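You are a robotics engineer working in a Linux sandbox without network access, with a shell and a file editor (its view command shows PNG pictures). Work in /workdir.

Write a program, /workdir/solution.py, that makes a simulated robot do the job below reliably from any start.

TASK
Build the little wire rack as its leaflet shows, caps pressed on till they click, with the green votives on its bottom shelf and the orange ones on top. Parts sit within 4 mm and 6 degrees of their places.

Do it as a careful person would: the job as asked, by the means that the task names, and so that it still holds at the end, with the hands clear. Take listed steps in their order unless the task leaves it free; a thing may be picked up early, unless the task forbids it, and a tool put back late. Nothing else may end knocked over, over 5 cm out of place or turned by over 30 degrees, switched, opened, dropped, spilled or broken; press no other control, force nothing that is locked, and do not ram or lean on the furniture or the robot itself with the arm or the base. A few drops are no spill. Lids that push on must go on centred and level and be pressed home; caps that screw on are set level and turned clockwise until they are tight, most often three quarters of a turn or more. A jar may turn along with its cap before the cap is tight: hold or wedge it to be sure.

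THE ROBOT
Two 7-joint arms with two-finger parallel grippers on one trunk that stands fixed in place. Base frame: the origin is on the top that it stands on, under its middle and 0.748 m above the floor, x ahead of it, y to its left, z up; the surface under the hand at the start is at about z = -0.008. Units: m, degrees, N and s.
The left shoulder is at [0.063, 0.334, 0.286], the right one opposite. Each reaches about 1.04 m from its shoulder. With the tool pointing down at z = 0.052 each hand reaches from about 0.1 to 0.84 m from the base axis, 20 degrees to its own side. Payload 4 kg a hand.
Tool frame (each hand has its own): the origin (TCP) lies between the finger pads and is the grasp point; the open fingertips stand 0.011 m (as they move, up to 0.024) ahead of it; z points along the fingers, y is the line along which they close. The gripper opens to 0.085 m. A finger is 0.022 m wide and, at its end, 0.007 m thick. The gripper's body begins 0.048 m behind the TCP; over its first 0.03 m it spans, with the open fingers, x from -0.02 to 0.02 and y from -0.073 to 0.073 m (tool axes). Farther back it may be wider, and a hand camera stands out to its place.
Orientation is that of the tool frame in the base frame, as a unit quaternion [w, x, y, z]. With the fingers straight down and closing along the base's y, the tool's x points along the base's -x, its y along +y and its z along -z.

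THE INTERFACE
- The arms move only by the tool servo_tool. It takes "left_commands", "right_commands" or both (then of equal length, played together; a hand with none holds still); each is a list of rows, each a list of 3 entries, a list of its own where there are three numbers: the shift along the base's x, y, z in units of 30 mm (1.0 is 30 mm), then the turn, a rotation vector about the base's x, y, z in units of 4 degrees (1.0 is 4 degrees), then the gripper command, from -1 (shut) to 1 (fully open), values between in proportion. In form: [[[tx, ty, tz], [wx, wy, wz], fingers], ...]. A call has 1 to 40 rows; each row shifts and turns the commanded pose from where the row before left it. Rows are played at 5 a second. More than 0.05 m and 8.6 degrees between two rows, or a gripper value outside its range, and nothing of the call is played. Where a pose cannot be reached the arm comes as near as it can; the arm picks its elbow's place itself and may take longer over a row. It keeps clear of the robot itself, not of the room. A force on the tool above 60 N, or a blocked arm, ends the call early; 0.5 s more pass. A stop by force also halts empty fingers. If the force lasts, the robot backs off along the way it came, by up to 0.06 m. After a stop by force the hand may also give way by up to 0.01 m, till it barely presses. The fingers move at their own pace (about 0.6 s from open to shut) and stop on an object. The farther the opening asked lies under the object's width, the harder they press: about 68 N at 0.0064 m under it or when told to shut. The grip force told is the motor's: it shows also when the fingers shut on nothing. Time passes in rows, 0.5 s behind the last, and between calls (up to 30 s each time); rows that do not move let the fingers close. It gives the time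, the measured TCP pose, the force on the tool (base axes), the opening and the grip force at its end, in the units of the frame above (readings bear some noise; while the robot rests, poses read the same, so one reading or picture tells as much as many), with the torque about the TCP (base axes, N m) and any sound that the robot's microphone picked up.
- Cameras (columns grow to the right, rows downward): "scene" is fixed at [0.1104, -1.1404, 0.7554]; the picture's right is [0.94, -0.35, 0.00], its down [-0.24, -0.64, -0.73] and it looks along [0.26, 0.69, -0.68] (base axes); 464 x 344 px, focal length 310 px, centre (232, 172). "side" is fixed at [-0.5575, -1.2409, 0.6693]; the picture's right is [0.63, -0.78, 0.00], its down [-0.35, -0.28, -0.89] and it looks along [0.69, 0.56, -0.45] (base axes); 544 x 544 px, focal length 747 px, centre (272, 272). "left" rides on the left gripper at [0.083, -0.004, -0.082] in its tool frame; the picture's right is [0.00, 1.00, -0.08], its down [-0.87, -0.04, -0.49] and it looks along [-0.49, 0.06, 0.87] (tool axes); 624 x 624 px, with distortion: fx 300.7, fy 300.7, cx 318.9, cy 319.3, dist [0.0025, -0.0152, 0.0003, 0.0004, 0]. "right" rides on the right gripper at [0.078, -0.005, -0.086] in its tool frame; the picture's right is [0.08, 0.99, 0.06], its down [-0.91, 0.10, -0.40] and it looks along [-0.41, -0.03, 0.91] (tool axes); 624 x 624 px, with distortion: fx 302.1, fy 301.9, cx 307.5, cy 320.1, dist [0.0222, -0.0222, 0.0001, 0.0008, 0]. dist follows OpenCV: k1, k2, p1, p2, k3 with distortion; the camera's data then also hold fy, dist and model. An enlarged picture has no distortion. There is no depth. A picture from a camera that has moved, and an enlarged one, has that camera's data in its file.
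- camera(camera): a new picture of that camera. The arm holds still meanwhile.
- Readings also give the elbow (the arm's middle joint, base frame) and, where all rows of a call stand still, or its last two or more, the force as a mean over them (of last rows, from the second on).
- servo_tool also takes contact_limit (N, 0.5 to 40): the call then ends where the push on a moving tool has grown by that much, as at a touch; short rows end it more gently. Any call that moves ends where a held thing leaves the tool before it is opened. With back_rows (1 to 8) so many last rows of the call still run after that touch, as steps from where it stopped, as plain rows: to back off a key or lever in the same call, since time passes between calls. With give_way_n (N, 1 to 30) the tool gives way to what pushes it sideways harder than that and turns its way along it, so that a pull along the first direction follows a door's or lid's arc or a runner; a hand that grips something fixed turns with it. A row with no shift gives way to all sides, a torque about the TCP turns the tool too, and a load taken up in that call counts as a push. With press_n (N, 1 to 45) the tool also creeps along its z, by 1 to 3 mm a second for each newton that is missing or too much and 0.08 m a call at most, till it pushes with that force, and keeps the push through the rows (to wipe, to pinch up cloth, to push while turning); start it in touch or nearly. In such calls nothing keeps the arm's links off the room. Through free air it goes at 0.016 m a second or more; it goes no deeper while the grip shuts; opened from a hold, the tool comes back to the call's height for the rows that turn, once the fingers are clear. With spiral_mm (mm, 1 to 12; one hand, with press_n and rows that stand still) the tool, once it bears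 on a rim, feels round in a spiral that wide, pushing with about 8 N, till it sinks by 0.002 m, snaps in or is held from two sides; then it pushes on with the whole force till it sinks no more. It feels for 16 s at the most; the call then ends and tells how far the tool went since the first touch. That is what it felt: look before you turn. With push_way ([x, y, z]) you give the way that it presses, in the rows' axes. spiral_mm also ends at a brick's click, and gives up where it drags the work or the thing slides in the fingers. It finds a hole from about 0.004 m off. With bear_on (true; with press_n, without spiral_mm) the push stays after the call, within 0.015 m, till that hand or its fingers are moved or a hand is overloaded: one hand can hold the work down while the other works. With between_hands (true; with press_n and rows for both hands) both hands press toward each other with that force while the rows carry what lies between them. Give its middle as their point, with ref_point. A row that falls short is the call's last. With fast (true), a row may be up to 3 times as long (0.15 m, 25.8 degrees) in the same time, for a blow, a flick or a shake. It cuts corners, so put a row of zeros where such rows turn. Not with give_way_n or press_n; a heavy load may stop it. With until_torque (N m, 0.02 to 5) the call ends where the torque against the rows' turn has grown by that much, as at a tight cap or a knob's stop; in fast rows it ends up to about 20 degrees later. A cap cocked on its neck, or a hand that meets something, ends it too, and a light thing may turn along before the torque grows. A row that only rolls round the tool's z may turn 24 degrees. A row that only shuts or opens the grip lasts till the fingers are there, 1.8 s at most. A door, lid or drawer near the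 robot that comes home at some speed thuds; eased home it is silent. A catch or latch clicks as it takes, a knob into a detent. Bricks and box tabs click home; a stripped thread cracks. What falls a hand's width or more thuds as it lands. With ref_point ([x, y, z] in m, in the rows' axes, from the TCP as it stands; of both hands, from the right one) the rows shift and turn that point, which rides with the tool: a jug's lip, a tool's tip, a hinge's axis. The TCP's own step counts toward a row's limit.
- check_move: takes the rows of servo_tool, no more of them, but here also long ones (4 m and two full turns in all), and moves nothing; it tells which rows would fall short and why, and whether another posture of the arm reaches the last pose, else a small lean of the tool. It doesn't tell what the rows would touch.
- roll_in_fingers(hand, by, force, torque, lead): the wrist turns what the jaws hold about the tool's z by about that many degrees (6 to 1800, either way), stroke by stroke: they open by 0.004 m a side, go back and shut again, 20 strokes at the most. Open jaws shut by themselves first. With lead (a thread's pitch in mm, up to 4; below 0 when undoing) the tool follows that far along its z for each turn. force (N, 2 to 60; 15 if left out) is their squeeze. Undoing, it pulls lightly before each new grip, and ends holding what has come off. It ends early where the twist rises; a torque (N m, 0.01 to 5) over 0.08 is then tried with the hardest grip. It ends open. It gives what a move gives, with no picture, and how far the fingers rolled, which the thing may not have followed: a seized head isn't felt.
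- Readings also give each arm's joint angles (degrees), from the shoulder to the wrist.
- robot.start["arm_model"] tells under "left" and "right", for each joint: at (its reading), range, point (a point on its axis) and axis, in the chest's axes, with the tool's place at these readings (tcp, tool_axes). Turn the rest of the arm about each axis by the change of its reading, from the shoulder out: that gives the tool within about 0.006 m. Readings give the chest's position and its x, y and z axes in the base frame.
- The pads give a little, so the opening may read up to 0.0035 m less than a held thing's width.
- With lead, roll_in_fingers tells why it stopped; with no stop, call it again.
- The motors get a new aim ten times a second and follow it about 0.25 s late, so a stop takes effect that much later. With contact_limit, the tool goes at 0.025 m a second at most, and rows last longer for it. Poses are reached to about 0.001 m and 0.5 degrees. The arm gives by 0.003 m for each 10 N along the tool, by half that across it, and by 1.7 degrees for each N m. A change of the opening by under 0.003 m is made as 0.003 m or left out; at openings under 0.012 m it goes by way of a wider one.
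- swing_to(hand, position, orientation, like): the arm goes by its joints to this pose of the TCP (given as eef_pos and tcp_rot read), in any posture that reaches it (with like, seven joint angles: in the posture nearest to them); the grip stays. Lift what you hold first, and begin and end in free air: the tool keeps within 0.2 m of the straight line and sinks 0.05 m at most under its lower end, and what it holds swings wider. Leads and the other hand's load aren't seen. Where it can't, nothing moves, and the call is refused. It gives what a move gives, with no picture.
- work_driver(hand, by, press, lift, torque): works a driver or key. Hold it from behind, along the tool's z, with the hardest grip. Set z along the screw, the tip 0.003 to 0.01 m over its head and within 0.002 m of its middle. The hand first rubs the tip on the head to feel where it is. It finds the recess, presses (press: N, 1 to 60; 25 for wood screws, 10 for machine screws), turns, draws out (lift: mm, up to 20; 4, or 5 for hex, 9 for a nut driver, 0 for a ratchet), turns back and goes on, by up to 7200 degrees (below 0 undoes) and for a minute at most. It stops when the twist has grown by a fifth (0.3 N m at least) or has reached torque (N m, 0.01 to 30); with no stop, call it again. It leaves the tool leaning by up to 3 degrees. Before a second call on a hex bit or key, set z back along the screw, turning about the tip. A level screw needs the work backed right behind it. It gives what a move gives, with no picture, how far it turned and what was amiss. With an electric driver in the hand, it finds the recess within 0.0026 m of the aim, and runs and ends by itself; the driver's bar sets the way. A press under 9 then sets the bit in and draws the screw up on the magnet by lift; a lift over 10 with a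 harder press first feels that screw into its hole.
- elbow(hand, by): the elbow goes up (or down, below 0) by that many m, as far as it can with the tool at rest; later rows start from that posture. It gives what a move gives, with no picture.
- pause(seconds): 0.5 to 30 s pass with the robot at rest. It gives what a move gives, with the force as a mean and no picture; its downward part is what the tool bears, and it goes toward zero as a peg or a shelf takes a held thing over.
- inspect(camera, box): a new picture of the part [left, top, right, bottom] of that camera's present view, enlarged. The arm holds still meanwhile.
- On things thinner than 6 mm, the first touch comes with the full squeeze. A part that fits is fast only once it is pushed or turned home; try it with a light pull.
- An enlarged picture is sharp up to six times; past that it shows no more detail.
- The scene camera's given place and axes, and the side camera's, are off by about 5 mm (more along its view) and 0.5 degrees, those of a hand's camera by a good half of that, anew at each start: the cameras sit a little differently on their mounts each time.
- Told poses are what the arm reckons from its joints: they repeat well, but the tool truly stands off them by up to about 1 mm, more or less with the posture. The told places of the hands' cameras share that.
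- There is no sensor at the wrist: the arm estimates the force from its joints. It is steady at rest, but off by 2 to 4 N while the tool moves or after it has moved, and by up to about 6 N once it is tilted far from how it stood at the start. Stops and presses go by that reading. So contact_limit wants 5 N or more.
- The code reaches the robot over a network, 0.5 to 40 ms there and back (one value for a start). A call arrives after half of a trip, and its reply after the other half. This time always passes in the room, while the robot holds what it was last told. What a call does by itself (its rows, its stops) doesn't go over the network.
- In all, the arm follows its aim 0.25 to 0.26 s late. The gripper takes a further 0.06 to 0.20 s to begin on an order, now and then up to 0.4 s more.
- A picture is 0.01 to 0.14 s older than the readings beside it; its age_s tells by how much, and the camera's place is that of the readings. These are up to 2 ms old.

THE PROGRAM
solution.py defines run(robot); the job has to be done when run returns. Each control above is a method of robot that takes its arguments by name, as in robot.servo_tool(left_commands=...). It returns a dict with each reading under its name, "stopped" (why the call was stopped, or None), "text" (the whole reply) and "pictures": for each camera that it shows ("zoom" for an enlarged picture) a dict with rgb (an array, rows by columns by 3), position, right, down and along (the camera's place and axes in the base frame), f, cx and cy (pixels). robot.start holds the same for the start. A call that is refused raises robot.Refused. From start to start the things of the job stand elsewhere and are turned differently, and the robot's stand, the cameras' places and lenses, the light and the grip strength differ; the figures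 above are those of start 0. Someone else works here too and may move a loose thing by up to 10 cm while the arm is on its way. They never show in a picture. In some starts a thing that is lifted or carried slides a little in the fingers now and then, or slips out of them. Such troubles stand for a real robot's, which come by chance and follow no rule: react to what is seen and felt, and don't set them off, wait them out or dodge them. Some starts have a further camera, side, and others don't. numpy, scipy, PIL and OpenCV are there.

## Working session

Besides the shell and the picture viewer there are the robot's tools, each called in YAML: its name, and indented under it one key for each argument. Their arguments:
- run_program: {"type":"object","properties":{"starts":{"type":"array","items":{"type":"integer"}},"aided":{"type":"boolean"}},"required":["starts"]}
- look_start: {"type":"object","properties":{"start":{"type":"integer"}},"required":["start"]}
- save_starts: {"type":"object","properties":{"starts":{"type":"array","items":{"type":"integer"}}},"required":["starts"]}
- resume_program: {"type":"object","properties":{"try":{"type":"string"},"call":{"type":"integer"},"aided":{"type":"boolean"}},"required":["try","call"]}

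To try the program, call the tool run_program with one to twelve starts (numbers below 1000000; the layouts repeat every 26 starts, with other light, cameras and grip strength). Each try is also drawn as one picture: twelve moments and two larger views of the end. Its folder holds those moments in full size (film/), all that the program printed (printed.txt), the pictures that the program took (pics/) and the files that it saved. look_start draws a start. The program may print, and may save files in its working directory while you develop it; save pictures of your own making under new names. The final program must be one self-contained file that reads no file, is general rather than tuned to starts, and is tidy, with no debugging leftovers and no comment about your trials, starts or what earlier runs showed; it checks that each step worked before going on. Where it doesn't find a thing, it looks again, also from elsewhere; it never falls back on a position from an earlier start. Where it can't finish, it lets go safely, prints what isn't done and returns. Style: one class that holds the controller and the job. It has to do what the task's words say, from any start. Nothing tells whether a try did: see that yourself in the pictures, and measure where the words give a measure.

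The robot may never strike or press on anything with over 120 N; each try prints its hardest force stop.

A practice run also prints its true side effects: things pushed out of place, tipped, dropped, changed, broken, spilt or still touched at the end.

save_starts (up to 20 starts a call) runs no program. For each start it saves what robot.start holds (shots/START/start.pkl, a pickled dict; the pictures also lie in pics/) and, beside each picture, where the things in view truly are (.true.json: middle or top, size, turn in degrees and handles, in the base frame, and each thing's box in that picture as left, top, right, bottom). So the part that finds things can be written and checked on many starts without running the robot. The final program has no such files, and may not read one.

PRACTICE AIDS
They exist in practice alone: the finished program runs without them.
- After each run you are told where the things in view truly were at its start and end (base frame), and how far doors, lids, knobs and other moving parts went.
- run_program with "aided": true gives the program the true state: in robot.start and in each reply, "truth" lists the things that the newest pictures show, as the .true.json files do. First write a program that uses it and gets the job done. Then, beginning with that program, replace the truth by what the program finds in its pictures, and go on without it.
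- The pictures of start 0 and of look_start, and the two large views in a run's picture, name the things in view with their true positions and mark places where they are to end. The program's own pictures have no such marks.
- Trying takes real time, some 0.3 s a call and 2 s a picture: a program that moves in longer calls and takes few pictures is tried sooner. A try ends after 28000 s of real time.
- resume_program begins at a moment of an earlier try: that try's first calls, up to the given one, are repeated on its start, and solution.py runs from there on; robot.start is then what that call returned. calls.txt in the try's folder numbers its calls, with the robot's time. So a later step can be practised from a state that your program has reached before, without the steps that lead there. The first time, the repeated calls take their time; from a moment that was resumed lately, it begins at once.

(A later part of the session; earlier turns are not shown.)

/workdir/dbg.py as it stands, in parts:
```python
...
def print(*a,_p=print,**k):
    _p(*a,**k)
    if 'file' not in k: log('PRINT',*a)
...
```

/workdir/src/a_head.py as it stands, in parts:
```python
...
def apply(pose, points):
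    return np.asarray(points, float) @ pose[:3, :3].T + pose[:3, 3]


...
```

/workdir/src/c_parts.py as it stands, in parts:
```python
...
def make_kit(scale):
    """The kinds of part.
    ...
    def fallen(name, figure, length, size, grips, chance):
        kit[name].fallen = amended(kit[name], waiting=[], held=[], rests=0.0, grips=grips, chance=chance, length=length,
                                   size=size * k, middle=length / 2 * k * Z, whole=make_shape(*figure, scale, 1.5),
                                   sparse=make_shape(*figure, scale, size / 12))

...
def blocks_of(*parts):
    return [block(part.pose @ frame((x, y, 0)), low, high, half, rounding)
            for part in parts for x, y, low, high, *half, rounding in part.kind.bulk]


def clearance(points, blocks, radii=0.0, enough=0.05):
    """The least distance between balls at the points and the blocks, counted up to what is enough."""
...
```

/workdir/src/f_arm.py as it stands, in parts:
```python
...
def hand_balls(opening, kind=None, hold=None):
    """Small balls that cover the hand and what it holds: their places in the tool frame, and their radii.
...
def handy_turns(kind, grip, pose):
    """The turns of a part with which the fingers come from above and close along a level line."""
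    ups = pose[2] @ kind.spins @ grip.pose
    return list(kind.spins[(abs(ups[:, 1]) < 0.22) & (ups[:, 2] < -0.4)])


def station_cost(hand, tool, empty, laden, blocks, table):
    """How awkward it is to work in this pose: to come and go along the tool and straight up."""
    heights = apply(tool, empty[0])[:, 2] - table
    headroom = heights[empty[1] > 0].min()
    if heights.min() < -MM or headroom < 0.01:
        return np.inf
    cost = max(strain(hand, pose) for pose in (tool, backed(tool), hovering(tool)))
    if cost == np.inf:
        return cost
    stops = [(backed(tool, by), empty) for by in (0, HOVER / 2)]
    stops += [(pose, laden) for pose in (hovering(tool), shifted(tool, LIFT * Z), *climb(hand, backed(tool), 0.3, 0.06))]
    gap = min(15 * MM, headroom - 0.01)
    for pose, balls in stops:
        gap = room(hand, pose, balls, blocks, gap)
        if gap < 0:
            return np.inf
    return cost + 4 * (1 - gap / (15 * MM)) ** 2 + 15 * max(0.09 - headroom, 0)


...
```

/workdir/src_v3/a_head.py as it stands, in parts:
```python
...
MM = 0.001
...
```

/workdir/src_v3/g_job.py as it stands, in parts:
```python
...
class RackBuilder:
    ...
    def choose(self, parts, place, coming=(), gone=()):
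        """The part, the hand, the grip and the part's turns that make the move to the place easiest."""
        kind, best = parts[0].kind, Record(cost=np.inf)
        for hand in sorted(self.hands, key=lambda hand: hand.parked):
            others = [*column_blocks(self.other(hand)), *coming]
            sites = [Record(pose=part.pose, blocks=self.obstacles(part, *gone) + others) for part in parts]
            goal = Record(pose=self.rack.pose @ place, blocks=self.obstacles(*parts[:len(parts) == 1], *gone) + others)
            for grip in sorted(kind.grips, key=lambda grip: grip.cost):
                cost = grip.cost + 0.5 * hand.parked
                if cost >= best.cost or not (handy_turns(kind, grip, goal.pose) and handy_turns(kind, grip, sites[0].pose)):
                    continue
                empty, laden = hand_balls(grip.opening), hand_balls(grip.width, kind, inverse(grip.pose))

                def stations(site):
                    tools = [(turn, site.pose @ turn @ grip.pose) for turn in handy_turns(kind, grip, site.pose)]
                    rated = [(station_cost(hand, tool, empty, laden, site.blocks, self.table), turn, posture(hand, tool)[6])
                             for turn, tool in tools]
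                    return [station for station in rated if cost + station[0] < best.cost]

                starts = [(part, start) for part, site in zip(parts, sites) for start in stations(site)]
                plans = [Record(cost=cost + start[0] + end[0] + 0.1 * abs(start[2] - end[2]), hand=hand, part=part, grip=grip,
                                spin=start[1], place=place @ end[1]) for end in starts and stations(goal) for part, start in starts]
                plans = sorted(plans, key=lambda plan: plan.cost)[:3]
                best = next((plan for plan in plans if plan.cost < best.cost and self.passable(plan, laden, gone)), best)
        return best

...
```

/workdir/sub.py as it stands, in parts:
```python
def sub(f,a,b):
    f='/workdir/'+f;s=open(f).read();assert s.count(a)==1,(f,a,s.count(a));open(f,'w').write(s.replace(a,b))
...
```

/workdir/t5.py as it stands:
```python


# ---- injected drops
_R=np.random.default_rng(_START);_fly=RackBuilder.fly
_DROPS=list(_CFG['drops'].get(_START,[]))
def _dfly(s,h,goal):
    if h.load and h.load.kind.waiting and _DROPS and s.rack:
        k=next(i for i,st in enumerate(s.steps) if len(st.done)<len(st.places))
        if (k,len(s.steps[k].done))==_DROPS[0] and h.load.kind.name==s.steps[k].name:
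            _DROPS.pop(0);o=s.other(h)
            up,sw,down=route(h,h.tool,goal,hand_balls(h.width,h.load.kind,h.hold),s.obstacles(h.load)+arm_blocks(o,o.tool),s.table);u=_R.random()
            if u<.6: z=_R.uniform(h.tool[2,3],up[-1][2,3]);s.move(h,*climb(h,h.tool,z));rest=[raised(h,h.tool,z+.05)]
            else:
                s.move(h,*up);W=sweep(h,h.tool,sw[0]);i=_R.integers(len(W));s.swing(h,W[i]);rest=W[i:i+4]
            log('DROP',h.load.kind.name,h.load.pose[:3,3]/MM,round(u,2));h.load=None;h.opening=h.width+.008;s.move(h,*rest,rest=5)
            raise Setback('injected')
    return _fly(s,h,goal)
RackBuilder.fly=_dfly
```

```bash
cd /workdir && python - <<'E'
from sub import *
sub('src/f_arm.py','def station_cost(','''def takes(kind, grip):
    """Whether the hand's body stays clear of the part in this grip."""
    points, radii = hand_balls(grip.opening)
    return clearance(apply(grip.pose, points[radii > 0]), blocks_of(Record(kind=kind, pose=np.eye(4)))) > 3 * MM


def station_cost(''')
sub('src/g_job.py','''                if cost >= best.cost or not (handy_turns(kind, grip, goal.pose) and handy_turns(kind, grip, sites[0].pose)):
                    continue
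''','''                if not (cost < best.cost and all(handy_turns(kind, grip, site.pose) for site in (goal, sites[0]))
                        and takes(kind, grip)):
                    continue
''')
E
python - <<'E'
from dev import *
for s in (.93,1.08):
    K=make_kit(s)
    print([(k.name,sum(takes(k,g) for g in k.grips),len(k.grips)) for k in K.values()],[(k.name,sum(takes(k.fallen,g) for g in k.fallen.grips),len(k.fallen.grips)) for k in K.values() if k.fallen])
E
echo "{'drops':{73:[(0,1),(5,0)],74:[(0,3),(7,0)],75:[(1,0),(3,1)],76:[(1,1),(5,2)],77:[(3,0),(7,1)],78:[(3,3),(5,1)],79:[(5,0),(5,3),(7,0)],80:[(5,1),(7,1)],81:[(0,0),(1,0),(3,2)],82:[(2,0),(3,0)],83:[(4,0),(5,0)],84:[(0,2),(6,0)]}}" > cfg.txt; sh mk.sh t5.py; timeout 300 python p1.py 13 17 9 15 16
```

```text
[('shelf', np.int64(22), 22), ('footed shelf', np.int64(22), 22), ('long post', np.int64(8), 8), ('short post', np.int64(8), 8), ('votive', np.int64(11), 11), ('cap', np.int64(11), 11), ('rail', np.int64(33), 33)] [('long post', np.int64(1246), 1440), ('short post', np.int64(887), 960), ('votive', np.int64(720), 720), ('cap', np.int64(240), 240), ('rail', np.int64(33), 33)]
[('shelf', np.int64(22), 22), ('footed shelf', np.int64(22), 22), ('long post', np.int64(8), 8), ('short post', np.int64(8), 8), ('votive', np.int64(11), 11), ('cap', np.int64(11), 11), ('rail', np.int64(33), 33)] [('long post', np.int64(1178), 1440), ('short post', np.int64(851), 960), ('votive', np.int64(714), 720), ('cap', np.int64(240), 240), ('rail', np.int64(33), 33)]
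13 22s sheL:0/12/20/c8 sheL:0/20/6/c0
17 22s sheL:0/17/11/c9 sheL:0/20/6/c0
9 21s sheL:0/20/6/c0 sheL:0/20/6/c0
15 21s she:0/20/5/c0 she:0/20/5/c0
16 23s cap>L:9/15/20 cap>:27/18/17 she:0/20/6/c0 she:0/20/6/c0
```

run_program:
  starts: [73,74,75,76,77,78,79,80,81,82,83,84]

```text
start 73: the program ran to its end; ended at 4173 s after 3159 calls; force stops 0; side effects: chafer bowl was pushed out of place; picture: runs/022_start73/film.png
truly, at the start (base frame, m): footed wire shelf middle [0.31, -0.284, 0.018], turned -77.0 degrees; long post middle [0.48, -0.196, 0.077], turned -8.0 degrees; long post middle [0.509, -0.443, 0.077], turned -151.0 degrees; long post middle [0.439, -0.39, 0.077], turned -36.0 degrees; long post middle [0.476, -0.426, 0.077], turned -9.0 degrees; small wire shelf middle [0.172, -0.015, 0.007], turned -83.0 degrees; short post middle [0.516, -0.183, 0.062], turned -117.0 degrees; short post middle [0.533, -0.149, 0.062], turned 119.0 degrees; short post middle [0.467, -0.146, 0.062], turned -113.0 degrees; short post middle [0.481, -0.377, 0.062], turned -118.0 degrees; small wire shelf middle [0.278, -0.578, 0.007], turned -127.0 degrees; guard rail middle [0.583, -0.612, 0.027], turned 80.0 degrees; guard rail middle [0.543, -0.605, 0.027], turned 80.0 degrees; green votive middle [0.583, -0.009, 0.026], turned 123.0 degrees; green votive middle [0.446, 0.027, 0.026], turned 35.0 degrees; orange votive middle [0.338, 0.045, 0.026], turned 142.0 degrees
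truly, at the end (base frame, m): footed wire shelf middle [0.31, -0.283, 0.018], turned -77.0 degrees; long post middle [0.342, -0.165, 0.083], turned 14.0 degrees; long post middle [0.229, -0.191, 0.083], turned -92.0 degrees; long post middle [0.391, -0.376, 0.083], turned -35.0 degrees; long post middle [0.278, -0.402, 0.083], turned -11.0 degrees; small wire shelf middle [0.31, -0.283, 0.123], turned -77.0 degrees; short post middle [0.341, -0.165, 0.178], turned -104.0 degrees; short post middle [0.278, -0.402, 0.178], turned 87.0 degrees; short post middle [0.391, -0.376, 0.178], turned -144.0 degrees; short post middle [0.229, -0.191, 0.178], turned -74.0 degrees; small wire shelf middle [0.31, -0.284, 0.203], turned -77.0 degrees; guard rail middle [0.583, -0.612, 0.027], turned 80.0 degrees; guard rail middle [0.543, -0.605, 0.027], turned 80.0 degrees; green votive middle [0.303, -0.247, 0.046], turned 80.0 degrees; green votive middle [0.319, -0.319, 0.046], turned -12.0 degrees; orange votive middle [0.338, 0.045, 0.026], turned 142.0 degrees
Setback: injected; looking again.
Setback: a votive is not where it should be; looking again.
Setback: injected; looking again.
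Setback: the fingers missed a cap; looking again.
Setback: a cap slipped out of the fingers; looking again.
Setback: the fingers missed a cap; looking again.
Setback: the fingers missed a cap; looking again.
Setback: the fingers missed a cap; looking again.
Setback: the fingers missed a cap; looking again.
Setback: a cap is not where it should be; looking again.
Setback: the fingers missed a cap; looking again.
Setback: the fingers met something on their way to a cap; looking again.
Setback: the fingers met something on their way to a cap; looking again.
Setback: the fingers met something on their way to a cap; looking again.
Setback: the fingers missed a cap; looking again.
Setback: the fingers missed a cap; looking again.
Setback: the fingers met something on their way to a cap; looking again.
Setback: the fingers met something on their way to a cap; looking again.
Setback: the fingers met something on their way to a cap; looking again.
Setback: the fingers met something on their way to a cap; looking again.
Setback: the fingers met something on their way to a cap; looking again.
Setback: the fingers met something on their way to a cap; looking again.
Setback: the fingers met something on their way to a cap; looking again.
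Stopped: a cap could not be fitted. Not fitted: 2 x cap, 2 x rail, 2 x orange votive.

start 74: the program ran to its end; ended at 1240 s after 941 calls; force stops 0; side effects: none; picture: runs/022_start74/film.png
truly, at the start (base frame, m): footed wire shelf middle [0.292, -0.305, 0.01], turned -93.0 degrees; long post middle [0.368, -0.567, 0.066], turned 115.0 degrees; long post middle [0.371, -0.531, 0.066], turned 175.0 degrees; long post middle [0.434, -0.294, 0.066], turned -9.0 degrees; long post middle [0.337, -0.551, 0.066], turned -66.0 degrees; small wire shelf middle [0.231, -0.055, -0.001], turned 172.0 degrees; short post middle [0.481, -0.3, 0.052], turned 17.0 degrees; short post middle [0.489, -0.257, 0.052], turned -10.0 degrees; short post middle [0.437, -0.26, 0.052], turned 30.0 degrees; short post middle [0.351, -0.508, 0.052], turned -165.0 degrees; small wire shelf middle [0.039, -0.544, -0.001], turned 97.0 degrees; guard rail middle [0.429, -0.681, 0.018], turned 99.0 degrees; guard rail middle [0.39, -0.687, 0.018], turned 99.0 degrees; green votive middle [0.432, -0.395, 0.017], turned -121.0 degrees; green votive middle [0.403, -0.196, 0.017], turned -169.0 degrees; orange votive middle [0.484, -0.176, 0.017], turned -137.0 degrees
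truly, at the end (base frame, m): footed wire shelf middle [0.291, -0.304, 0.01], turned -93.0 degrees; long post middle [0.341, -0.411, 0.072], turned 144.0 degrees; long post middle [0.352, -0.204, 0.072], turned 136.0 degrees; long post middle [0.242, -0.198, 0.072], turned -21.0 degrees; long post middle [0.231, -0.405, 0.072], turned -38.0 degrees; small wire shelf middle [0.292, -0.304, 0.187], turned 87.0 degrees; short post middle [0.231, -0.405, 0.163], turned -16.0 degrees; short post middle [0.241, -0.198, 0.163], turned 17.0 degrees; short post middle [0.341, -0.41, 0.163], turned -3.0 degrees; short post middle [0.352, -0.204, 0.163], turned -109.0 degrees; small wire shelf middle [0.292, -0.305, 0.11], turned -93.0 degrees; guard rail middle [0.23, -0.301, 0.205], turned 87.0 degrees; guard rail middle [0.355, -0.307, 0.205], turned 87.0 degrees; green votive middle [0.293, -0.269, 0.037], turned -94.0 degrees; green votive middle [0.288, -0.34, 0.037], turned -142.0 degrees; orange votive middle [0.513, -0.182, 0.017], turned -117.0 degrees
Setback: injected; looking again.
Setback: a shelf slipped out of the fingers; looking again.
Setback: injected; looking again.
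Stopped: no hand can bring a votive to its place. Not fitted: 2 x orange votive.

start 75: the program ran to its end; ended at 1142 s after 841 calls; force stops 0; side effects: none; picture: runs/022_start75/film.png
truly, at the start (base frame, m): footed wire shelf middle [0.229, -0.403, 0.015], turned 98.0 degrees; long post middle [0.53, -0.56, 0.072], turned -165.0 degrees; long post middle [0.473, -0.528, 0.072], turned -157.0 degrees; long post middle [0.411, -0.211, 0.072], turned -37.0 degrees; long post middle [0.442, -0.227, 0.072], turned -33.0 degrees; small wire shelf middle [0.199, -0.149, 0.005], turned -79.0 degrees; short post middle [0.395, -0.236, 0.058], turned -149.0 degrees; short post middle [0.517, -0.507, 0.058], turned 74.0 degrees; short post middle [0.365, -0.219, 0.058], turned 114.0 degrees; short post middle [0.5, -0.537, 0.058], turned 13.0 degrees; small wire shelf middle [0.273, -0.712, 0.005], turned -89.0 degrees; guard rail middle [0.523, -0.679, 0.024], turned 96.0 degrees; guard rail middle [0.483, -0.683, 0.024], turned 96.0 degrees; green votive middle [0.395, -0.329, 0.023], turned -57.0 degrees; green votive middle [0.486, -0.094, 0.023], turned -90.0 degrees; orange votive middle [0.517, -0.446, 0.023], turned -80.0 degrees
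truly, at the end (base frame, m): footed wire shelf middle [0.228, -0.404, 0.015], turned 98.0 degrees; long post middle [0.297, -0.5, 0.078], turned -172.0 degrees; long post middle [0.186, -0.515, 0.078], turned 166.0 degrees; long post middle [0.159, -0.307, 0.078], turned -59.0 degrees; long post middle [0.27, -0.292, 0.078], turned -40.0 degrees; small wire shelf middle [0.228, -0.404, 0.195], turned 98.0 degrees; short post middle [0.297, -0.5, 0.17], turned 158.0 degrees; short post middle [0.159, -0.307, 0.17], turned 98.0 degrees; short post middle [0.187, -0.515, 0.17], turned 31.0 degrees; short post middle [0.27, -0.292, 0.17], turned 50.0 degrees; small wire shelf middle [0.228, -0.404, 0.117], turned -83.0 degrees; guard rail middle [0.29, -0.395, 0.213], turned 98.0 degrees; guard rail middle [0.166, -0.411, 0.213], turned 98.0 degrees; green votive middle [0.224, -0.369, 0.043], turned -79.0 degrees; green votive middle [0.233, -0.44, 0.043], turned -143.0 degrees; orange votive middle [0.224, -0.368, 0.227], turned -73.0 degrees
Setback: injected; looking again.
Setback: injected; looking again.
Setback: the fingers missed a cap; looking again.
The rack is built and stocked.

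start 76: the program ran to its end; ended at 1522 s after 1020 calls; force stops 0; side effects: none; picture: runs/022_start76/film.png
truly, at the start (base frame, m): footed wire shelf middle [0.172, 0.049, 0.012], turned 80.0 degrees; long post middle [0.478, 0.109, 0.066], turned -2.0 degrees; long post middle [0.491, -0.061, 0.066], turned 141.0 degrees; long post middle [0.448, -0.048, 0.066], turned 178.0 degrees; long post middle [0.42, 0.127, 0.066], turned 96.0 degrees; small wire shelf middle [0.205, 0.339, 0.002], turned -81.0 degrees; short post middle [0.429, 0.082, 0.053], turned -99.0 degrees; short post middle [0.415, -0.087, 0.053], turned 154.0 degrees; short post middle [0.449, -0.086, 0.053], turned -180.0 degrees; short post middle [0.453, 0.138, 0.053], turned -10.0 degrees; small wire shelf middle [0.302, -0.227, 0.002], turned -80.0 degrees; guard rail middle [0.476, -0.259, 0.02], turned 80.0 degrees; guard rail middle [0.439, -0.253, 0.02], turned 80.0 degrees; green votive middle [0.481, 0.009, 0.019], turned 152.0 degrees; green votive middle [0.538, 0.37, 0.019], turned 82.0 degrees; orange votive middle [0.376, 0.093, 0.019], turned 164.0 degrees
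truly, at the end (base frame, m): footed wire shelf middle [0.172, 0.049, 0.012], turned 80.0 degrees; long post middle [0.243, 0.139, 0.072], turned 17.0 degrees; long post middle [0.138, 0.158, 0.072], turned -168.0 degrees; long post middle [0.102, -0.04, 0.072], turned -177.0 degrees; long post middle [0.207, -0.059, 0.072], turned 100.0 degrees; small wire shelf middle [0.172, 0.05, 0.183], turned -100.0 degrees; short post middle [0.138, 0.158, 0.16], turned -66.0 degrees; short post middle [0.243, 0.139, 0.16], turned -171.0 degrees; short post middle [0.207, -0.059, 0.16], turned -146.0 degrees; short post middle [0.102, -0.04, 0.16], turned 9.0 degrees; small wire shelf middle [0.172, 0.05, 0.109], turned -100.0 degrees; guard rail middle [0.231, 0.04, 0.201], turned 80.0 degrees; guard rail middle [0.113, 0.06, 0.201], turned -100.0 degrees; green votive middle [0.178, 0.083, 0.038], turned -159.0 degrees; green votive middle [0.167, 0.017, 0.038], turned 84.0 degrees; orange votive middle [0.179, 0.084, 0.214], turned -176.0 degrees
Setback: a votive is not where it should be; looking again.
Setback: injected; looking again.
Setback: injected; looking again.
The rack is built and stocked.

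start 77: the program ran to its end; ended at 1424 s after 1025 calls; force stops 0; side effects: none; picture: runs/022_start77/film.png
truly, at the start (base frame, m): footed wire shelf middle [0.242, -0.48, 0.01], turned -168.0 degrees; long post middle [0.528, -0.535, 0.068], turned 88.0 degrees; long post middle [0.488, -0.532, 0.068], turned -91.0 degrees; long post middle [0.425, -0.344, 0.068], turned -179.0 degrees; long post middle [0.446, -0.324, 0.068], turned 138.0 degrees; small wire shelf middle [0.23, -0.127, 0.0], turned -69.0 degrees; short post middle [0.525, -0.494, 0.054], turned -82.0 degrees; short post middle [0.437, -0.293, 0.054], turned -56.0 degrees; short post middle [0.401, -0.306, 0.054], turned -106.0 degrees; short post middle [0.476, -0.506, 0.054], turned -101.0 degrees; small wire shelf middle [0.327, -0.679, 0.0], turned 2.0 degrees; guard rail middle [0.555, -0.659, 0.019], turned 93.0 degrees; guard rail middle [0.515, -0.66, 0.019], turned 93.0 degrees; green votive middle [0.279, -0.325, 0.018], turned -67.0 degrees; green votive middle [0.48, -0.171, 0.018], turned 105.0 degrees; orange votive middle [0.518, -0.038, 0.018], turned 137.0 degrees
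truly, at the end (base frame, m): footed wire shelf middle [0.242, -0.479, 0.01], turned -169.0 degrees; long post middle [0.149, -0.555, 0.074], turned 39.0 degrees; long post middle [0.357, -0.514, 0.074], turned -95.0 degrees; long post middle [0.334, -0.402, 0.074], turned 162.0 degrees; long post middle [0.126, -0.445, 0.074], turned 120.0 degrees; small wire shelf middle [0.242, -0.479, 0.113], turned -169.0 degrees; short post middle [0.357, -0.514, 0.167], turned 30.0 degrees; short post middle [0.334, -0.402, 0.167], turned -75.0 degrees; short post middle [0.126, -0.444, 0.167], turned -169.0 degrees; short post middle [0.149, -0.555, 0.167], turned -149.0 degrees; small wire shelf middle [0.242, -0.479, 0.191], turned 12.0 degrees; guard rail middle [0.229, -0.417, 0.21], turned -168.0 degrees; guard rail middle [0.254, -0.542, 0.21], turned -168.0 degrees; green votive middle [0.277, -0.471, 0.038], turned -101.0 degrees; green votive middle [0.206, -0.486, 0.038], turned 42.0 degrees; orange votive middle [0.206, -0.485, 0.224], turned 58.0 degrees
Setback: a votive is not where it should be; looking again.
Setback: injected; looking again.
Setback: injected; looking again.
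The rack is built and stocked.

start 78: the program ran to its end; ended at 1376 s after 968 calls; force stops 0; side effects: none; picture: runs/022_start78/film.png
truly, at the start (base frame, m): footed wire shelf middle [0.325, -0.4, 0.01], turned -85.0 degrees; long post middle [0.447, -0.518, 0.069], turned 174.0 degrees; long post middle [0.493, -0.422, 0.069], turned -81.0 degrees; long post middle [0.454, -0.39, 0.069], turned 118.0 degrees; long post middle [0.516, -0.52, 0.069], turned -43.0 degrees; small wire shelf middle [0.275, -0.14, 0.0], turned -95.0 degrees; short post middle [0.492, -0.5, 0.055], turned 35.0 degrees; short post middle [0.495, -0.382, 0.055], turned 157.0 degrees; short post middle [0.462, -0.347, 0.055], turned 19.0 degrees; short post middle [0.458, -0.559, 0.055], turned -69.0 degrees; small wire shelf middle [0.121, -0.68, 0.0], turned -176.0 degrees; guard rail middle [0.542, -0.696, 0.019], turned 90.0 degrees; guard rail middle [0.501, -0.695, 0.019], turned 90.0 degrees; green votive middle [0.492, -0.092, 0.018], turned -81.0 degrees; green votive middle [0.481, -0.231, 0.018], turned -120.0 degrees; orange votive middle [0.401, -0.202, 0.018], turned -160.0 degrees
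truly, at the end (base frame, m): footed wire shelf middle [0.325, -0.4, 0.01], turned -85.0 degrees; long post middle [0.259, -0.297, 0.075], turned -152.0 degrees; long post middle [0.277, -0.513, 0.075], turned -105.0 degrees; long post middle [0.374, -0.288, 0.075], turned 137.0 degrees; long post middle [0.392, -0.503, 0.075], turned -53.0 degrees; small wire shelf middle [0.325, -0.4, 0.115], turned 95.0 degrees; short post middle [0.374, -0.288, 0.17], turned 79.0 degrees; short post middle [0.259, -0.298, 0.17], turned 176.0 degrees; short post middle [0.392, -0.503, 0.17], turned -6.0 degrees; short post middle [0.276, -0.513, 0.17], turned -81.0 degrees; small wire shelf middle [0.325, -0.4, 0.195], turned -85.0 degrees; guard rail middle [0.39, -0.394, 0.214], turned 95.0 degrees; guard rail middle [0.261, -0.405, 0.214], turned 95.0 degrees; green votive middle [0.323, -0.364, 0.039], turned -121.0 degrees; green votive middle [0.329, -0.438, 0.039], turned -160.0 degrees; orange votive middle [0.329, -0.437, 0.228], turned 129.0 degrees
Setback: injected; looking again.
Setback: injected; looking again.
The rack is built and stocked.

start 79: the program ran to its end; ended at 3069 s after 2514 calls; force stops 1, the hardest at 77 N; side effects: rack cap1 on the floor; picture: runs/022_start79/film.png
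truly, at the start (base frame, m): footed wire shelf middle [0.241, -0.279, 0.012], turned 89.0 degrees; long post middle [0.432, -0.382, 0.069], turned -128.0 degrees; long post middle [0.479, -0.256, 0.069], turned 105.0 degrees; long post middle [0.425, -0.349, 0.069], turned 130.0 degrees; long post middle [0.385, -0.323, 0.069], turned 78.0 degrees; small wire shelf middle [0.261, -0.048, 0.002], turned -3.0 degrees; short post middle [0.399, -0.375, 0.055], turned -159.0 degrees; short post middle [0.492, -0.284, 0.055], turned -135.0 degrees; short post middle [0.442, -0.22, 0.055], turned 123.0 degrees; short post middle [0.458, -0.284, 0.055], turned -138.0 degrees; small wire shelf middle [0.185, -0.548, 0.002], turned 73.0 degrees; guard rail middle [0.459, -0.537, 0.021], turned 78.0 degrees; guard rail middle [0.42, -0.529, 0.021], turned 78.0 degrees; green votive middle [0.471, -0.014, 0.02], turned -97.0 degrees; green votive middle [0.609, -0.058, 0.02], turned 69.0 degrees; orange votive middle [0.431, -0.065, 0.02], turned 166.0 degrees
truly, at the end (base frame, m): footed wire shelf middle [0.242, -0.279, 0.012], turned 89.0 degrees; long post middle [0.188, -0.173, 0.075], turned -68.0 degrees; long post middle [0.183, -0.383, 0.075], turned -1.0 degrees; long post middle [0.3, -0.176, 0.075], turned 175.0 degrees; long post middle [0.295, -0.386, 0.075], turned 61.0 degrees; small wire shelf middle [0.242, -0.28, 0.114], turned 89.0 degrees; short post middle [0.183, -0.383, 0.167], turned -175.0 degrees; short post middle [0.296, -0.386, 0.167], turned -151.0 degrees; short post middle [0.189, -0.173, 0.167], turned 152.0 degrees; short post middle [0.3, -0.176, 0.167], turned -110.0 degrees; small wire shelf middle [0.242, -0.28, 0.192], turned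 -91.0 degrees; guard rail middle [0.459, -0.536, 0.021], turned 78.0 degrees; guard rail middle [0.42, -0.529, 0.021], turned 78.0 degrees; green votive middle [0.242, -0.318, 0.04], turned -129.0 degrees; green votive middle [0.243, -0.246, 0.04], turned -51.0 degrees; orange votive middle [0.431, -0.065, 0.02], turned 166.0 degrees
Setback: injected; looking again.
Setback: a cap is not where it should be; looking again.
Setback: injected; looking again.
Setback: the fingers missed a cap; looking again.
Setback: the fingers met something on their way to a cap; looking again.
Setback: the fingers met something on their way to a cap; looking again.
Setback: the fingers met something on their way to a cap; looking again.
Setback: the fingers missed a cap; looking again.
Setback: the fingers met something on their way to a cap; looking again.
Setback: the fingers missed a cap; looking again.
Setback: the fingers missed a cap; looking again.
Setback: the fingers met something on their way to a cap; looking again.
Setback: the fingers met something on their way to a cap; looking again.
Setback: the fingers met something on their way to a cap; looking again.
Setback: the fingers met something on their way to a cap; looking again.
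Stopped: a cap could not be fitted. Not fitted: 1 x cap, 2 x rail, 2 x orange votive.

start 80: the program ran to its end; ended at 1503 s after 1093 calls; force stops 0; side effects: none; picture: runs/022_start80/film.png
truly, at the start (base frame, m): footed wire shelf middle [0.26, -0.386, 0.008], turned -88.0 degrees; long post middle [0.379, -0.3, 0.064], turned 120.0 degrees; long post middle [0.407, -0.487, 0.064], turned 53.0 degrees; long post middle [0.423, -0.511, 0.064], turned -113.0 degrees; long post middle [0.36, -0.266, 0.064], turned -176.0 degrees; small wire shelf middle [0.225, -0.117, -0.003], turned -112.0 degrees; short post middle [0.43, -0.271, 0.05], turned -99.0 degrees; short post middle [0.389, -0.519, 0.05], turned 56.0 degrees; short post middle [0.398, -0.244, 0.05], turned -147.0 degrees; short post middle [0.371, -0.487, 0.05], turned 99.0 degrees; small wire shelf middle [0.246, -0.651, -0.003], turned -102.0 degrees; guard rail middle [0.469, -0.674, 0.016], turned 110.0 degrees; guard rail middle [0.432, -0.688, 0.016], turned 110.0 degrees; green votive middle [0.381, -0.359, 0.015], turned -43.0 degrees; green votive middle [0.475, -0.082, 0.015], turned -97.0 degrees; orange votive middle [0.45, -0.026, 0.015], turned -11.0 degrees
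truly, at the end (base frame, m): footed wire shelf middle [0.26, -0.387, 0.008], turned -88.0 degrees; long post middle [0.208, -0.492, 0.07], turned 62.0 degrees; long post middle [0.319, -0.489, 0.07], turned 40.0 degrees; long post middle [0.313, -0.281, 0.07], turned -81.0 degrees; long post middle [0.202, -0.285, 0.07], turned 172.0 degrees; small wire shelf middle [0.26, -0.387, 0.108], turned 92.0 degrees; short post middle [0.208, -0.493, 0.161], turned -158.0 degrees; short post middle [0.202, -0.285, 0.161], turned 104.0 degrees; short post middle [0.319, -0.489, 0.161], turned 170.0 degrees; short post middle [0.313, -0.281, 0.161], turned 130.0 degrees; small wire shelf middle [0.261, -0.387, 0.185], turned -88.0 degrees; guard rail middle [0.324, -0.385, 0.203], turned 92.0 degrees; guard rail middle [0.199, -0.388, 0.203], turned 91.0 degrees; green votive middle [0.26, -0.354, 0.035], turned -71.0 degrees; green votive middle [0.262, -0.424, 0.035], turned 55.0 degrees; orange votive middle [0.261, -0.352, 0.217], turned -55.0 degrees
Setback: a votive is not where it should be; looking again.
Setback: injected; looking again.
Setback: injected; looking again.
Stopped: the left arm has no clear way. Not fitted: 1 x orange votive.

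start 81: the program ran to its end; ended at 1478 s after 1116 calls; force stops 0; side effects: none; picture: runs/022_start81/film.png
truly, at the start (base frame, m): footed wire shelf middle [0.267, -0.254, 0.012], turned -91.0 degrees; long post middle [0.461, -0.379, 0.072], turned -14.0 degrees; long post middle [0.433, -0.2, 0.072], turned -106.0 degrees; long post middle [0.441, -0.159, 0.072], turned -111.0 degrees; long post middle [0.395, -0.212, 0.072], turned -26.0 degrees; small wire shelf middle [0.204, 0.008, 0.001], turned 89.0 degrees; short post middle [0.393, -0.371, 0.058], turned -142.0 degrees; short post middle [0.41, -0.337, 0.058], turned 65.0 degrees; short post middle [0.405, -0.177, 0.058], turned 130.0 degrees; short post middle [0.442, -0.346, 0.058], turned -54.0 degrees; small wire shelf middle [0.167, -0.525, 0.001], turned -5.0 degrees; guard rail middle [0.462, -0.567, 0.022], turned 97.0 degrees; guard rail middle [0.42, -0.572, 0.022], turned 97.0 degrees; green votive middle [0.541, 0.086, 0.02], turned 180.0 degrees; green votive middle [0.433, -0.277, 0.02], turned 119.0 degrees; orange votive middle [0.469, -0.041, 0.02], turned -89.0 degrees
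truly, at the end (base frame, m): footed wire shelf middle [0.267, -0.254, 0.012], turned -91.0 degrees; long post middle [0.206, -0.363, 0.079], turned -2.0 degrees; long post middle [0.327, -0.144, 0.079], turned -91.0 degrees; long post middle [0.325, -0.365, 0.079], turned -149.0 degrees; long post middle [0.209, -0.142, 0.079], turned 3.0 degrees; small wire shelf middle [0.267, -0.253, 0.119], turned 89.0 degrees; short post middle [0.207, -0.363, 0.176], turned -137.0 degrees; short post middle [0.209, -0.143, 0.176], turned 90.0 degrees; short post middle [0.325, -0.365, 0.176], turned 99.0 degrees; short post middle [0.327, -0.144, 0.176], turned -8.0 degrees; small wire shelf middle [0.267, -0.253, 0.202], turned 89.0 degrees; guard rail middle [0.333, -0.253, 0.221], turned 89.0 degrees; guard rail middle [0.201, -0.253, 0.221], turned -91.0 degrees; green votive middle [0.266, -0.215, 0.041], turned 130.0 degrees; green votive middle [0.265, -0.292, 0.041], turned 55.0 degrees; orange votive middle [0.266, -0.215, 0.235], turned -90.0 degrees
Setback: injected; looking again.
Setback: a long post is not where it should be; looking again.
Setback: injected; looking again.
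Setback: injected; looking again.
The rack is built and stocked.

start 82: the program crashed; ended at 555 s after 601 calls; force stops 0; side effects: rack votive1 on the floor; rack shelf1 was dropped, not set down; picture: runs/022_start82/film.png
truly, at the start (base frame, m): footed wire shelf middle [0.334, -0.411, 0.016], turned -93.0 degrees; long post middle [0.455, -0.318, 0.072], turned -4.0 degrees; long post middle [0.487, -0.31, 0.072], turned -166.0 degrees; long post middle [0.455, -0.489, 0.072], turned -25.0 degrees; long post middle [0.44, -0.525, 0.072], turned -81.0 degrees; small wire shelf middle [0.166, -0.126, 0.006], turned -73.0 degrees; short post middle [0.488, -0.355, 0.059], turned -72.0 degrees; short post middle [0.445, -0.368, 0.059], turned 15.0 degrees; short post middle [0.503, -0.552, 0.059], turned -8.0 degrees; short post middle [0.491, -0.512, 0.059], turned -8.0 degrees; small wire shelf middle [0.099, -0.594, 0.006], turned -173.0 degrees; guard rail middle [0.475, -0.708, 0.025], turned 108.0 degrees; guard rail middle [0.438, -0.72, 0.025], turned 108.0 degrees; green votive middle [0.368, -0.174, 0.024], turned -86.0 degrees; green votive middle [0.461, -0.142, 0.024], turned -114.0 degrees; orange votive middle [0.471, -0.207, 0.024], turned -140.0 degrees
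truly, at the end (base frame, m): footed wire shelf middle [0.334, -0.41, 0.016], turned -93.0 degrees; long post middle [0.395, -0.311, 0.078], turned -8.0 degrees; long post middle [0.383, -0.516, 0.078], turned 160.0 degrees; long post middle [0.285, -0.305, 0.078], turned -1.0 degrees; long post middle [0.274, -0.51, 0.078], turned -101.0 degrees; small wire shelf middle [0.166, -0.126, 0.006], turned -73.0 degrees; short post middle [0.488, -0.356, 0.059], turned -72.0 degrees; short post middle [0.445, -0.368, 0.059], turned 15.0 degrees; short post middle [0.503, -0.552, 0.059], turned -8.0 degrees; short post middle [0.491, -0.512, 0.059], turned -8.0 degrees; small wire shelf middle [0.282, -0.419, 0.022], turned -102.0 degrees; guard rail middle [0.475, -0.708, 0.025], turned 108.0 degrees; guard rail middle [0.438, -0.72, 0.025], turned 108.0 degrees; green votive middle [0.401, -0.217, 0.02], turned 179.0 degrees; green votive middle [0.404, -1.391, -0.72], turned -36.0 degrees; orange votive middle [0.471, -0.207, 0.024], turned -140.0 degrees
Setback: injected; looking again.
Traceback (most recent call last):
  File "solution.py", line 1941, in run
    try: _run(_Rob(robot))
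         ~~~~^^^^^^^^^^^^^
  File "solution.py", line 1847, in run
    RackBuilder(robot).build()
    ~~~~~~~~~~~~~~~~~~~~~~~~^^
  File "solution.py", line 1834, in build
    self.assemble()
    ~~~~~~~~~~~~~^^
  File "solution.py", line 1826, in assemble
    part = self.fit(step, place)
  File "solution.py", line 1807, in fit
    plan = self.plan_for(step, place)
  File "solution.py", line 1789, in plan_for
    plan = min((self.choose([part], place) for part in parts),
  File "solution.py", line 1790, in <lambda>
    key=lambda plan: plan.cost - self.cost_later(plan.part, self.steps[4].places[0], self.steps[:4]))
                                                 ^^^^^^^^^
AttributeError: 'types.SimpleNamespace' object has no attribute 'part'

start 83: the program ran to its end; ended at 1139 s after 860 calls; force stops 0; side effects: none; picture: runs/022_start83/film.png
truly, at the start (base frame, m): footed wire shelf middle [0.252, -0.248, 0.014], turned 161.0 degrees; long post middle [0.532, -0.4, 0.068], turned 42.0 degrees; long post middle [0.48, -0.411, 0.068], turned -144.0 degrees; long post middle [0.498, -0.186, 0.068], turned -124.0 degrees; long post middle [0.489, -0.44, 0.068], turned 35.0 degrees; small wire shelf middle [0.23, -0.017, 0.004], turned 21.0 degrees; short post middle [0.492, -0.222, 0.055], turned -106.0 degrees; short post middle [0.521, -0.373, 0.055], turned 53.0 degrees; short post middle [0.446, -0.178, 0.055], turned -93.0 degrees; short post middle [0.46, -0.218, 0.055], turned -178.0 degrees; small wire shelf middle [0.19, -0.554, 0.004], turned 63.0 degrees; guard rail middle [0.528, -0.57, 0.022], turned 72.0 degrees; guard rail middle [0.492, -0.558, 0.022], turned 72.0 degrees; green votive middle [0.446, 0.043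, 0.021], turned -117.0 degrees; green votive middle [0.571, 0.067, 0.021], turned 66.0 degrees; orange votive middle [0.524, -0.101, 0.021], turned -77.0 degrees
truly, at the end (base frame, m): footed wire shelf middle [0.253, -0.248, 0.014], turned 161.0 degrees; long post middle [0.331, -0.331, 0.074], turned 54.0 degrees; long post middle [0.14, -0.266, 0.074], turned -42.0 degrees; long post middle [0.365, -0.229, 0.074], turned -143.0 degrees; long post middle [0.175, -0.164, 0.074], turned 105.0 degrees; small wire shelf middle [0.253, -0.247, 0.111], turned -19.0 degrees; short post middle [0.141, -0.266, 0.162], turned -155.0 degrees; short post middle [0.331, -0.331, 0.162], turned 64.0 degrees; short post middle [0.365, -0.229, 0.162], turned -97.0 degrees; short post middle [0.175, -0.164, 0.162], turned 163.0 degrees; small wire shelf middle [0.254, -0.247, 0.185], turned 161.0 degrees; guard rail middle [0.273, -0.19, 0.203], turned 161.0 degrees; guard rail middle [0.233, -0.306, 0.203], turned 161.0 degrees; green votive middle [0.286, -0.26, 0.04], turned -151.0 degrees; green votive middle [0.221, -0.238, 0.04], turned 16.0 degrees; orange votive middle [0.222, -0.236, 0.216], turned -96.0 degrees
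Setback: injected; looking again.
Setback: the fingers missed a cap; looking again.
Setback: injected; looking again.
The rack is built and stocked.

start 84: the program ran to its end; ended at 1601 s after 1199 calls; force stops 0; side effects: rack rail0 was dropped, not set down; picture: runs/022_start84/film.png
truly, at the start (base frame, m): footed wire shelf middle [0.268, -0.065, 0.01], turned 16.0 degrees; long post middle [0.477, -0.069, 0.071], turned -77.0 degrees; long post middle [0.494, 0.012, 0.071], turned 160.0 degrees; long post middle [0.493, -0.173, 0.071], turned 138.0 degrees; long post middle [0.457, -0.181, 0.071], turned -168.0 degrees; small wire shelf middle [0.271, 0.21, -0.001], turned -93.0 degrees; short post middle [0.508, -0.018, 0.056], turned -137.0 degrees; short post middle [0.522, -0.161, 0.056], turned -112.0 degrees; short post middle [0.457, -0.029, 0.056], turned 145.0 degrees; short post middle [0.505, -0.204, 0.056], turned 153.0 degrees; small wire shelf middle [0.344, -0.367, -0.001], turned -86.0 degrees; guard rail middle [0.503, -0.383, 0.02], turned 97.0 degrees; guard rail middle [0.46, -0.388, 0.02], turned 97.0 degrees; green votive middle [0.44, 0.274, 0.018], turned 177.0 degrees; green votive middle [0.418, 0.167, 0.018], turned -87.0 degrees; orange votive middle [0.493, 0.137, 0.018], turned 85.0 degrees
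truly, at the end (base frame, m): footed wire shelf middle [0.267, -0.065, 0.01], turned 17.0 degrees; long post middle [0.393, -0.09, 0.078], turned -90.0 degrees; long post middle [0.177, -0.155, 0.078], turned 117.0 degrees; long post middle [0.142, -0.039, 0.078], turned 169.0 degrees; long post middle [0.358, 0.026, 0.078], turned -122.0 degrees; small wire shelf middle [0.267, -0.064, 0.119], turned -163.0 degrees; short post middle [0.393, -0.09, 0.177], turned -135.0 degrees; short post middle [0.358, 0.026, 0.177], turned -80.0 degrees; short post middle [0.177, -0.154, 0.177], turned 162.0 degrees; short post middle [0.142, -0.039, 0.177], turned -147.0 degrees; small wire shelf middle [0.267, -0.065, 0.203], turned 17.0 degrees; guard rail middle [0.308, -0.137, 0.016], turned -171.0 degrees; guard rail middle [0.46, -0.389, 0.02], turned 97.0 degrees; green votive middle [0.305, -0.053, 0.04], turned 163.0 degrees; green votive middle [0.23, -0.075, 0.04], turned -86.0 degrees; orange votive middle [0.493, 0.137, 0.018], turned 85.0 degrees
Setback: injected; looking again.
Setback: the fingers missed a cap; looking again.
Setback: injected; looking again.
Stopped: a rail could not be fitted. Not fitted: 2 x rail, 2 x orange votive.
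```

```bash
cd /workdir; for n in 73 74 80; do echo == $n; grep  "DROP\|CAND\|ASIDE\|PRINT" runs/022_start$n/log.txt | sed 's/  */ /g;s/, /,/g' | tr -d "'" | cut -c1-170 | head -42; done; grep -h END runs/022_*/log.txt
```

```text
== 73
169|176 DROP long post [ 480.6 -194.9 79.1] 0.49
170|178 PRINT Setback: injected; looking again.
208|198 CAND long post 1 near [(22,480,-196,77,up),(-13,388,-360,78,up),(-16,411,-398,78,up)] cpu 28
208|198 CAND short post 3 near [(24,468,-146,63,up),(19,516,-183,63,up),(12,534,-149,63,up),(-9,395,-401,68,up),(-11,342,-152,63,up)] cpu 49
309|375 PRINT Setback: a votive is not where it should be; looking again.
353|412 CAND votive 1 near [(31,571,62,26,up),(-22,561,235,26,up),(-22,606,-198,26,up)] cpu 57
579|730 DROP cap [ 441.8 -585.2 170.5] 0.27
580|732 PRINT Setback: injected; looking again.
618|754 CAND cap 1 near [(30,476,-575,10,175),(-6,621,-478,34,11),(-7,322,-355,46,103)] cpu 158
618|754 PLAN cap right [ 476.3 -575.5 21.7] cost 6.8 tilt 59 30 part 175 90 ASIDE
675|855 CAND cap 1 near [(21,477,-43,11,90),(-12,295,242,44,146),(-14,287,252,16,29)] cpu 251
675|855 PLAN cap left [476.5 -54.2 11.1] cost 6.6 tilt 30 60 part 90 0 ASIDE
736|973 CAND cap 1 near [(31,376,-66,12,180),(-1,558,233,16,45),(-5,565,218,30,44)] cpu 342
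736|973 PLAN cap left [375.8 -66.4 23.0] cost 5.9 tilt 60 30 part 180 90 ASIDE
796|1090 CAND cap 1 near [(23,477,-47,12,85),(-5,566,235,16,29),(-7,238,-186,224,119)] cpu 446
796|1090 PLAN cap left [476.4 -35.4 10.9] cost 6.2 tilt 27 60 part 86 0 ASIDE
802|1133 PRINT Setback: the fingers missed a cap; looking again.
849|1177 CAND cap 1 near [(23,489,-40,11,90),(-9,766,-94,15,68),(-10,300,246,40,19)] cpu 525
849|1177 PLAN cap left [490.2 -51.0 11.1] cost 5.9 tilt 60 30 part 90 0 ASIDE
913|1292 CAND cap 1 near [(29,396,-66,11,177),(0,559,232,16,45),(-12,305,225,48,118)] cpu 620
913|1292 PLAN cap left [395.5 -65.2 22.6] cost 7.3 tilt 61 30 part 178 90 ASIDE
924|1356 PRINT Setback: a cap slipped out of the fingers; looking again.
971|1398 CAND cap 1 near [(23,486,-53,11,90),(-4,575,319,39,26),(-5,302,252,31,29)] cpu 720
971|1398 PLAN cap left [495.8 -46.9 11.1] cost 1.5 tilt 0 0 part 90 90 ASIDE
1032|1509 CAND cap 1 near [(28,376,-66,11,90),(-5,332,-275,28,101),(-13,117,-291,15,59)] cpu 806
1032|1509 PLAN cap left [364.2 -65.5 11.1] cost 5.9 tilt 30 60 part 90 0 ASIDE
1038|1551 PRINT Setback: the fingers missed a cap; looking again.
1086|1594 CAND cap 1 near [(26,372,-69,11,90),(-1,557,233,16,45),(-5,113,-296,15,59)] cpu 887
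1086|1594 PLAN cap left [360.7 -68.8 11.1] cost 5.9 tilt 30 60 part 90 0 ASIDE
1092|1636 PRINT Setback: the fingers missed a cap; looking again.
1139|1679 CAND cap 1 near [(31,368,-82,11,90),(-9,113,-291,16,29),(-11,334,-253,29,14)] cpu 968
1139|1679 PLAN cap left [356.3 -81.9 11.1] cost 5.9 tilt 30 60 part 90 0 ASIDE
1145|1722 PRINT Setback: the fingers missed a cap; looking again.
1192|1767 CAND cap 1 near [(28,363,-84,11,90),(-7,196,-313,18,106),(-11,332,-275,27,105)] cpu 1058
1192|1767 PLAN cap left [351.2 -83.8 11.1] cost 5.9 tilt 30 60 part 90 0 ASIDE
1198|1810 PRINT Setback: the fingers missed a cap; looking again.
1246|1855 CAND cap 1 near [(17,341,-84,12,up),(-19,197,-235,12,up),(-31,188,-318,12,up)] cpu 1060
1336|1999 PRINT Setback: a cap is not where it should be; looking again.
1376|2026 CAND cap 1 near [(30,342,-84,11,90),(-4,334,-250,28,104),(-10,347,-80,26,up)] cpu 1146
1376|2026 PLAN cap left [330.3 -82.3 11.1] cost 9.0 tilt 30 60 part 90 0 ASIDE
1382|2069 PRINT Setback: the fingers missed a cap; looking again.
1429|2113 CAND cap 1 near [(-7,301,-353,226,99),(-10,595,-122,34,75),(-12,333,-275,29,101)] cpu 1225
== 74
203|225 DROP long post [ 401.5 -413.9 153.5] 0.89
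204|227 PRINT Setback: injected; looking again.
242|247 CAND long post 1 near [(32,407,-503,2,90),(-16,244,-398,53,up),(-17,180,-649,53,up)] cpu 48
242|247 PLAN long post right [ 369.2 -457.0 1.6] cost 5.4 tilt 30 60 part 90 0 ASIDE
294|332 CAND long post 1 near [(17,288,-645,53,up),(-15,252,-213,72,up),(-16,228,-465,53,up)] cpu 68
409|514 PRINT Setback: a shelf slipped out of the fingers; looking again.
448|538 CAND shelf 1 near [(25,38,-545,1,up),(1,63,-751,1,up),(-1,148,-532,1,up)] cpu 76
891|1203 DROP votive [ 443.5 -173.1 245.1] 0.68
892|1206 PRINT Setback: injected; looking again.
930|1225 CAND votive 1 near [(36,511,-180,18,up),(-24,341,-295,18,up),(-25,342,-267,18,up)] cpu 97
937|1230 PRINT Stopped: no hand can bring a votive to its place. Not fitted: 2 x orange votive.
== 80
239|300 PRINT Setback: a votive is not where it should be; looking again.
284|339 CAND votive 1 near [(30,537,-121,14,up),(-3,501,159,13,up),(-25,290,-95,14,up)] cpu 34
570|769 DROP cap [ 366.4 -641.5 171.9] 0.74
571|772 PRINT Setback: injected; looking again.
609|795 CAND cap 1 near [(16,388,-711,0,90),(-6,276,-369,205,75),(-9,691,-502,1,105)] cpu 142
609|795 PLAN cap right [ 391.2 -721.7 -0.5] cost 4.5 tilt 0 0 part 90 90 ASIDE
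661|883 CAND cap 1 near [(20,222,-596,0,90),(-4,233,-268,0,180),(-6,362,-386,205,75)] cpu 238
661|883 PLAN cap right [ 211.2 -595.4 -0.5] cost 6.5 tilt 30 60 part 90 0 ASIDE
714|978 CAND cap 1 near [(33,301,-660,0,up),(-20,510,-473,0,up),(-30,505,-441,0,up)] cpu 239
910|1309 DROP votive [ 416.9 -146.0 147.5] 0.04
911|1311 PRINT Setback: injected; looking again.
954|1341 CAND votive 1 near [(16,282,-231,9,87),(7,527,-129,17,93),(5,492,167,22,150)] cpu 328
1000|1412 CAND votive 1 near [(4,296,-392,17,100),(3,382,-487,15,75),(-2,295,-431,17,105)] cpu 446
1090|1499 PRINT Stopped: the left arm has no clear way. Not fitted: 1 x orange votive.
3159|4173 END real 7336 cpu 2567 MB 282
941|1240 END real 2489 cpu 99 MB 287
841|1142 END real 1884 cpu 82 MB 270
1020|1522 END real 2710 cpu 251 MB 274
1025|1424 END real 2744 cpu 278 MB 294
968|1376 END real 2452 cpu 354 MB 286
2514|3068 END real 5638 cpu 1680 MB 281
1093|1503 END real 2753 cpu 447 MB 284
1116|1478 END real 2595 cpu 234 MB 335
601|555 END real 773 cpu 53 MB 287
860|1139 END real 1941 cpu 67 MB 280
1199|1601 END real 5571 cpu 2947 MB 275
```

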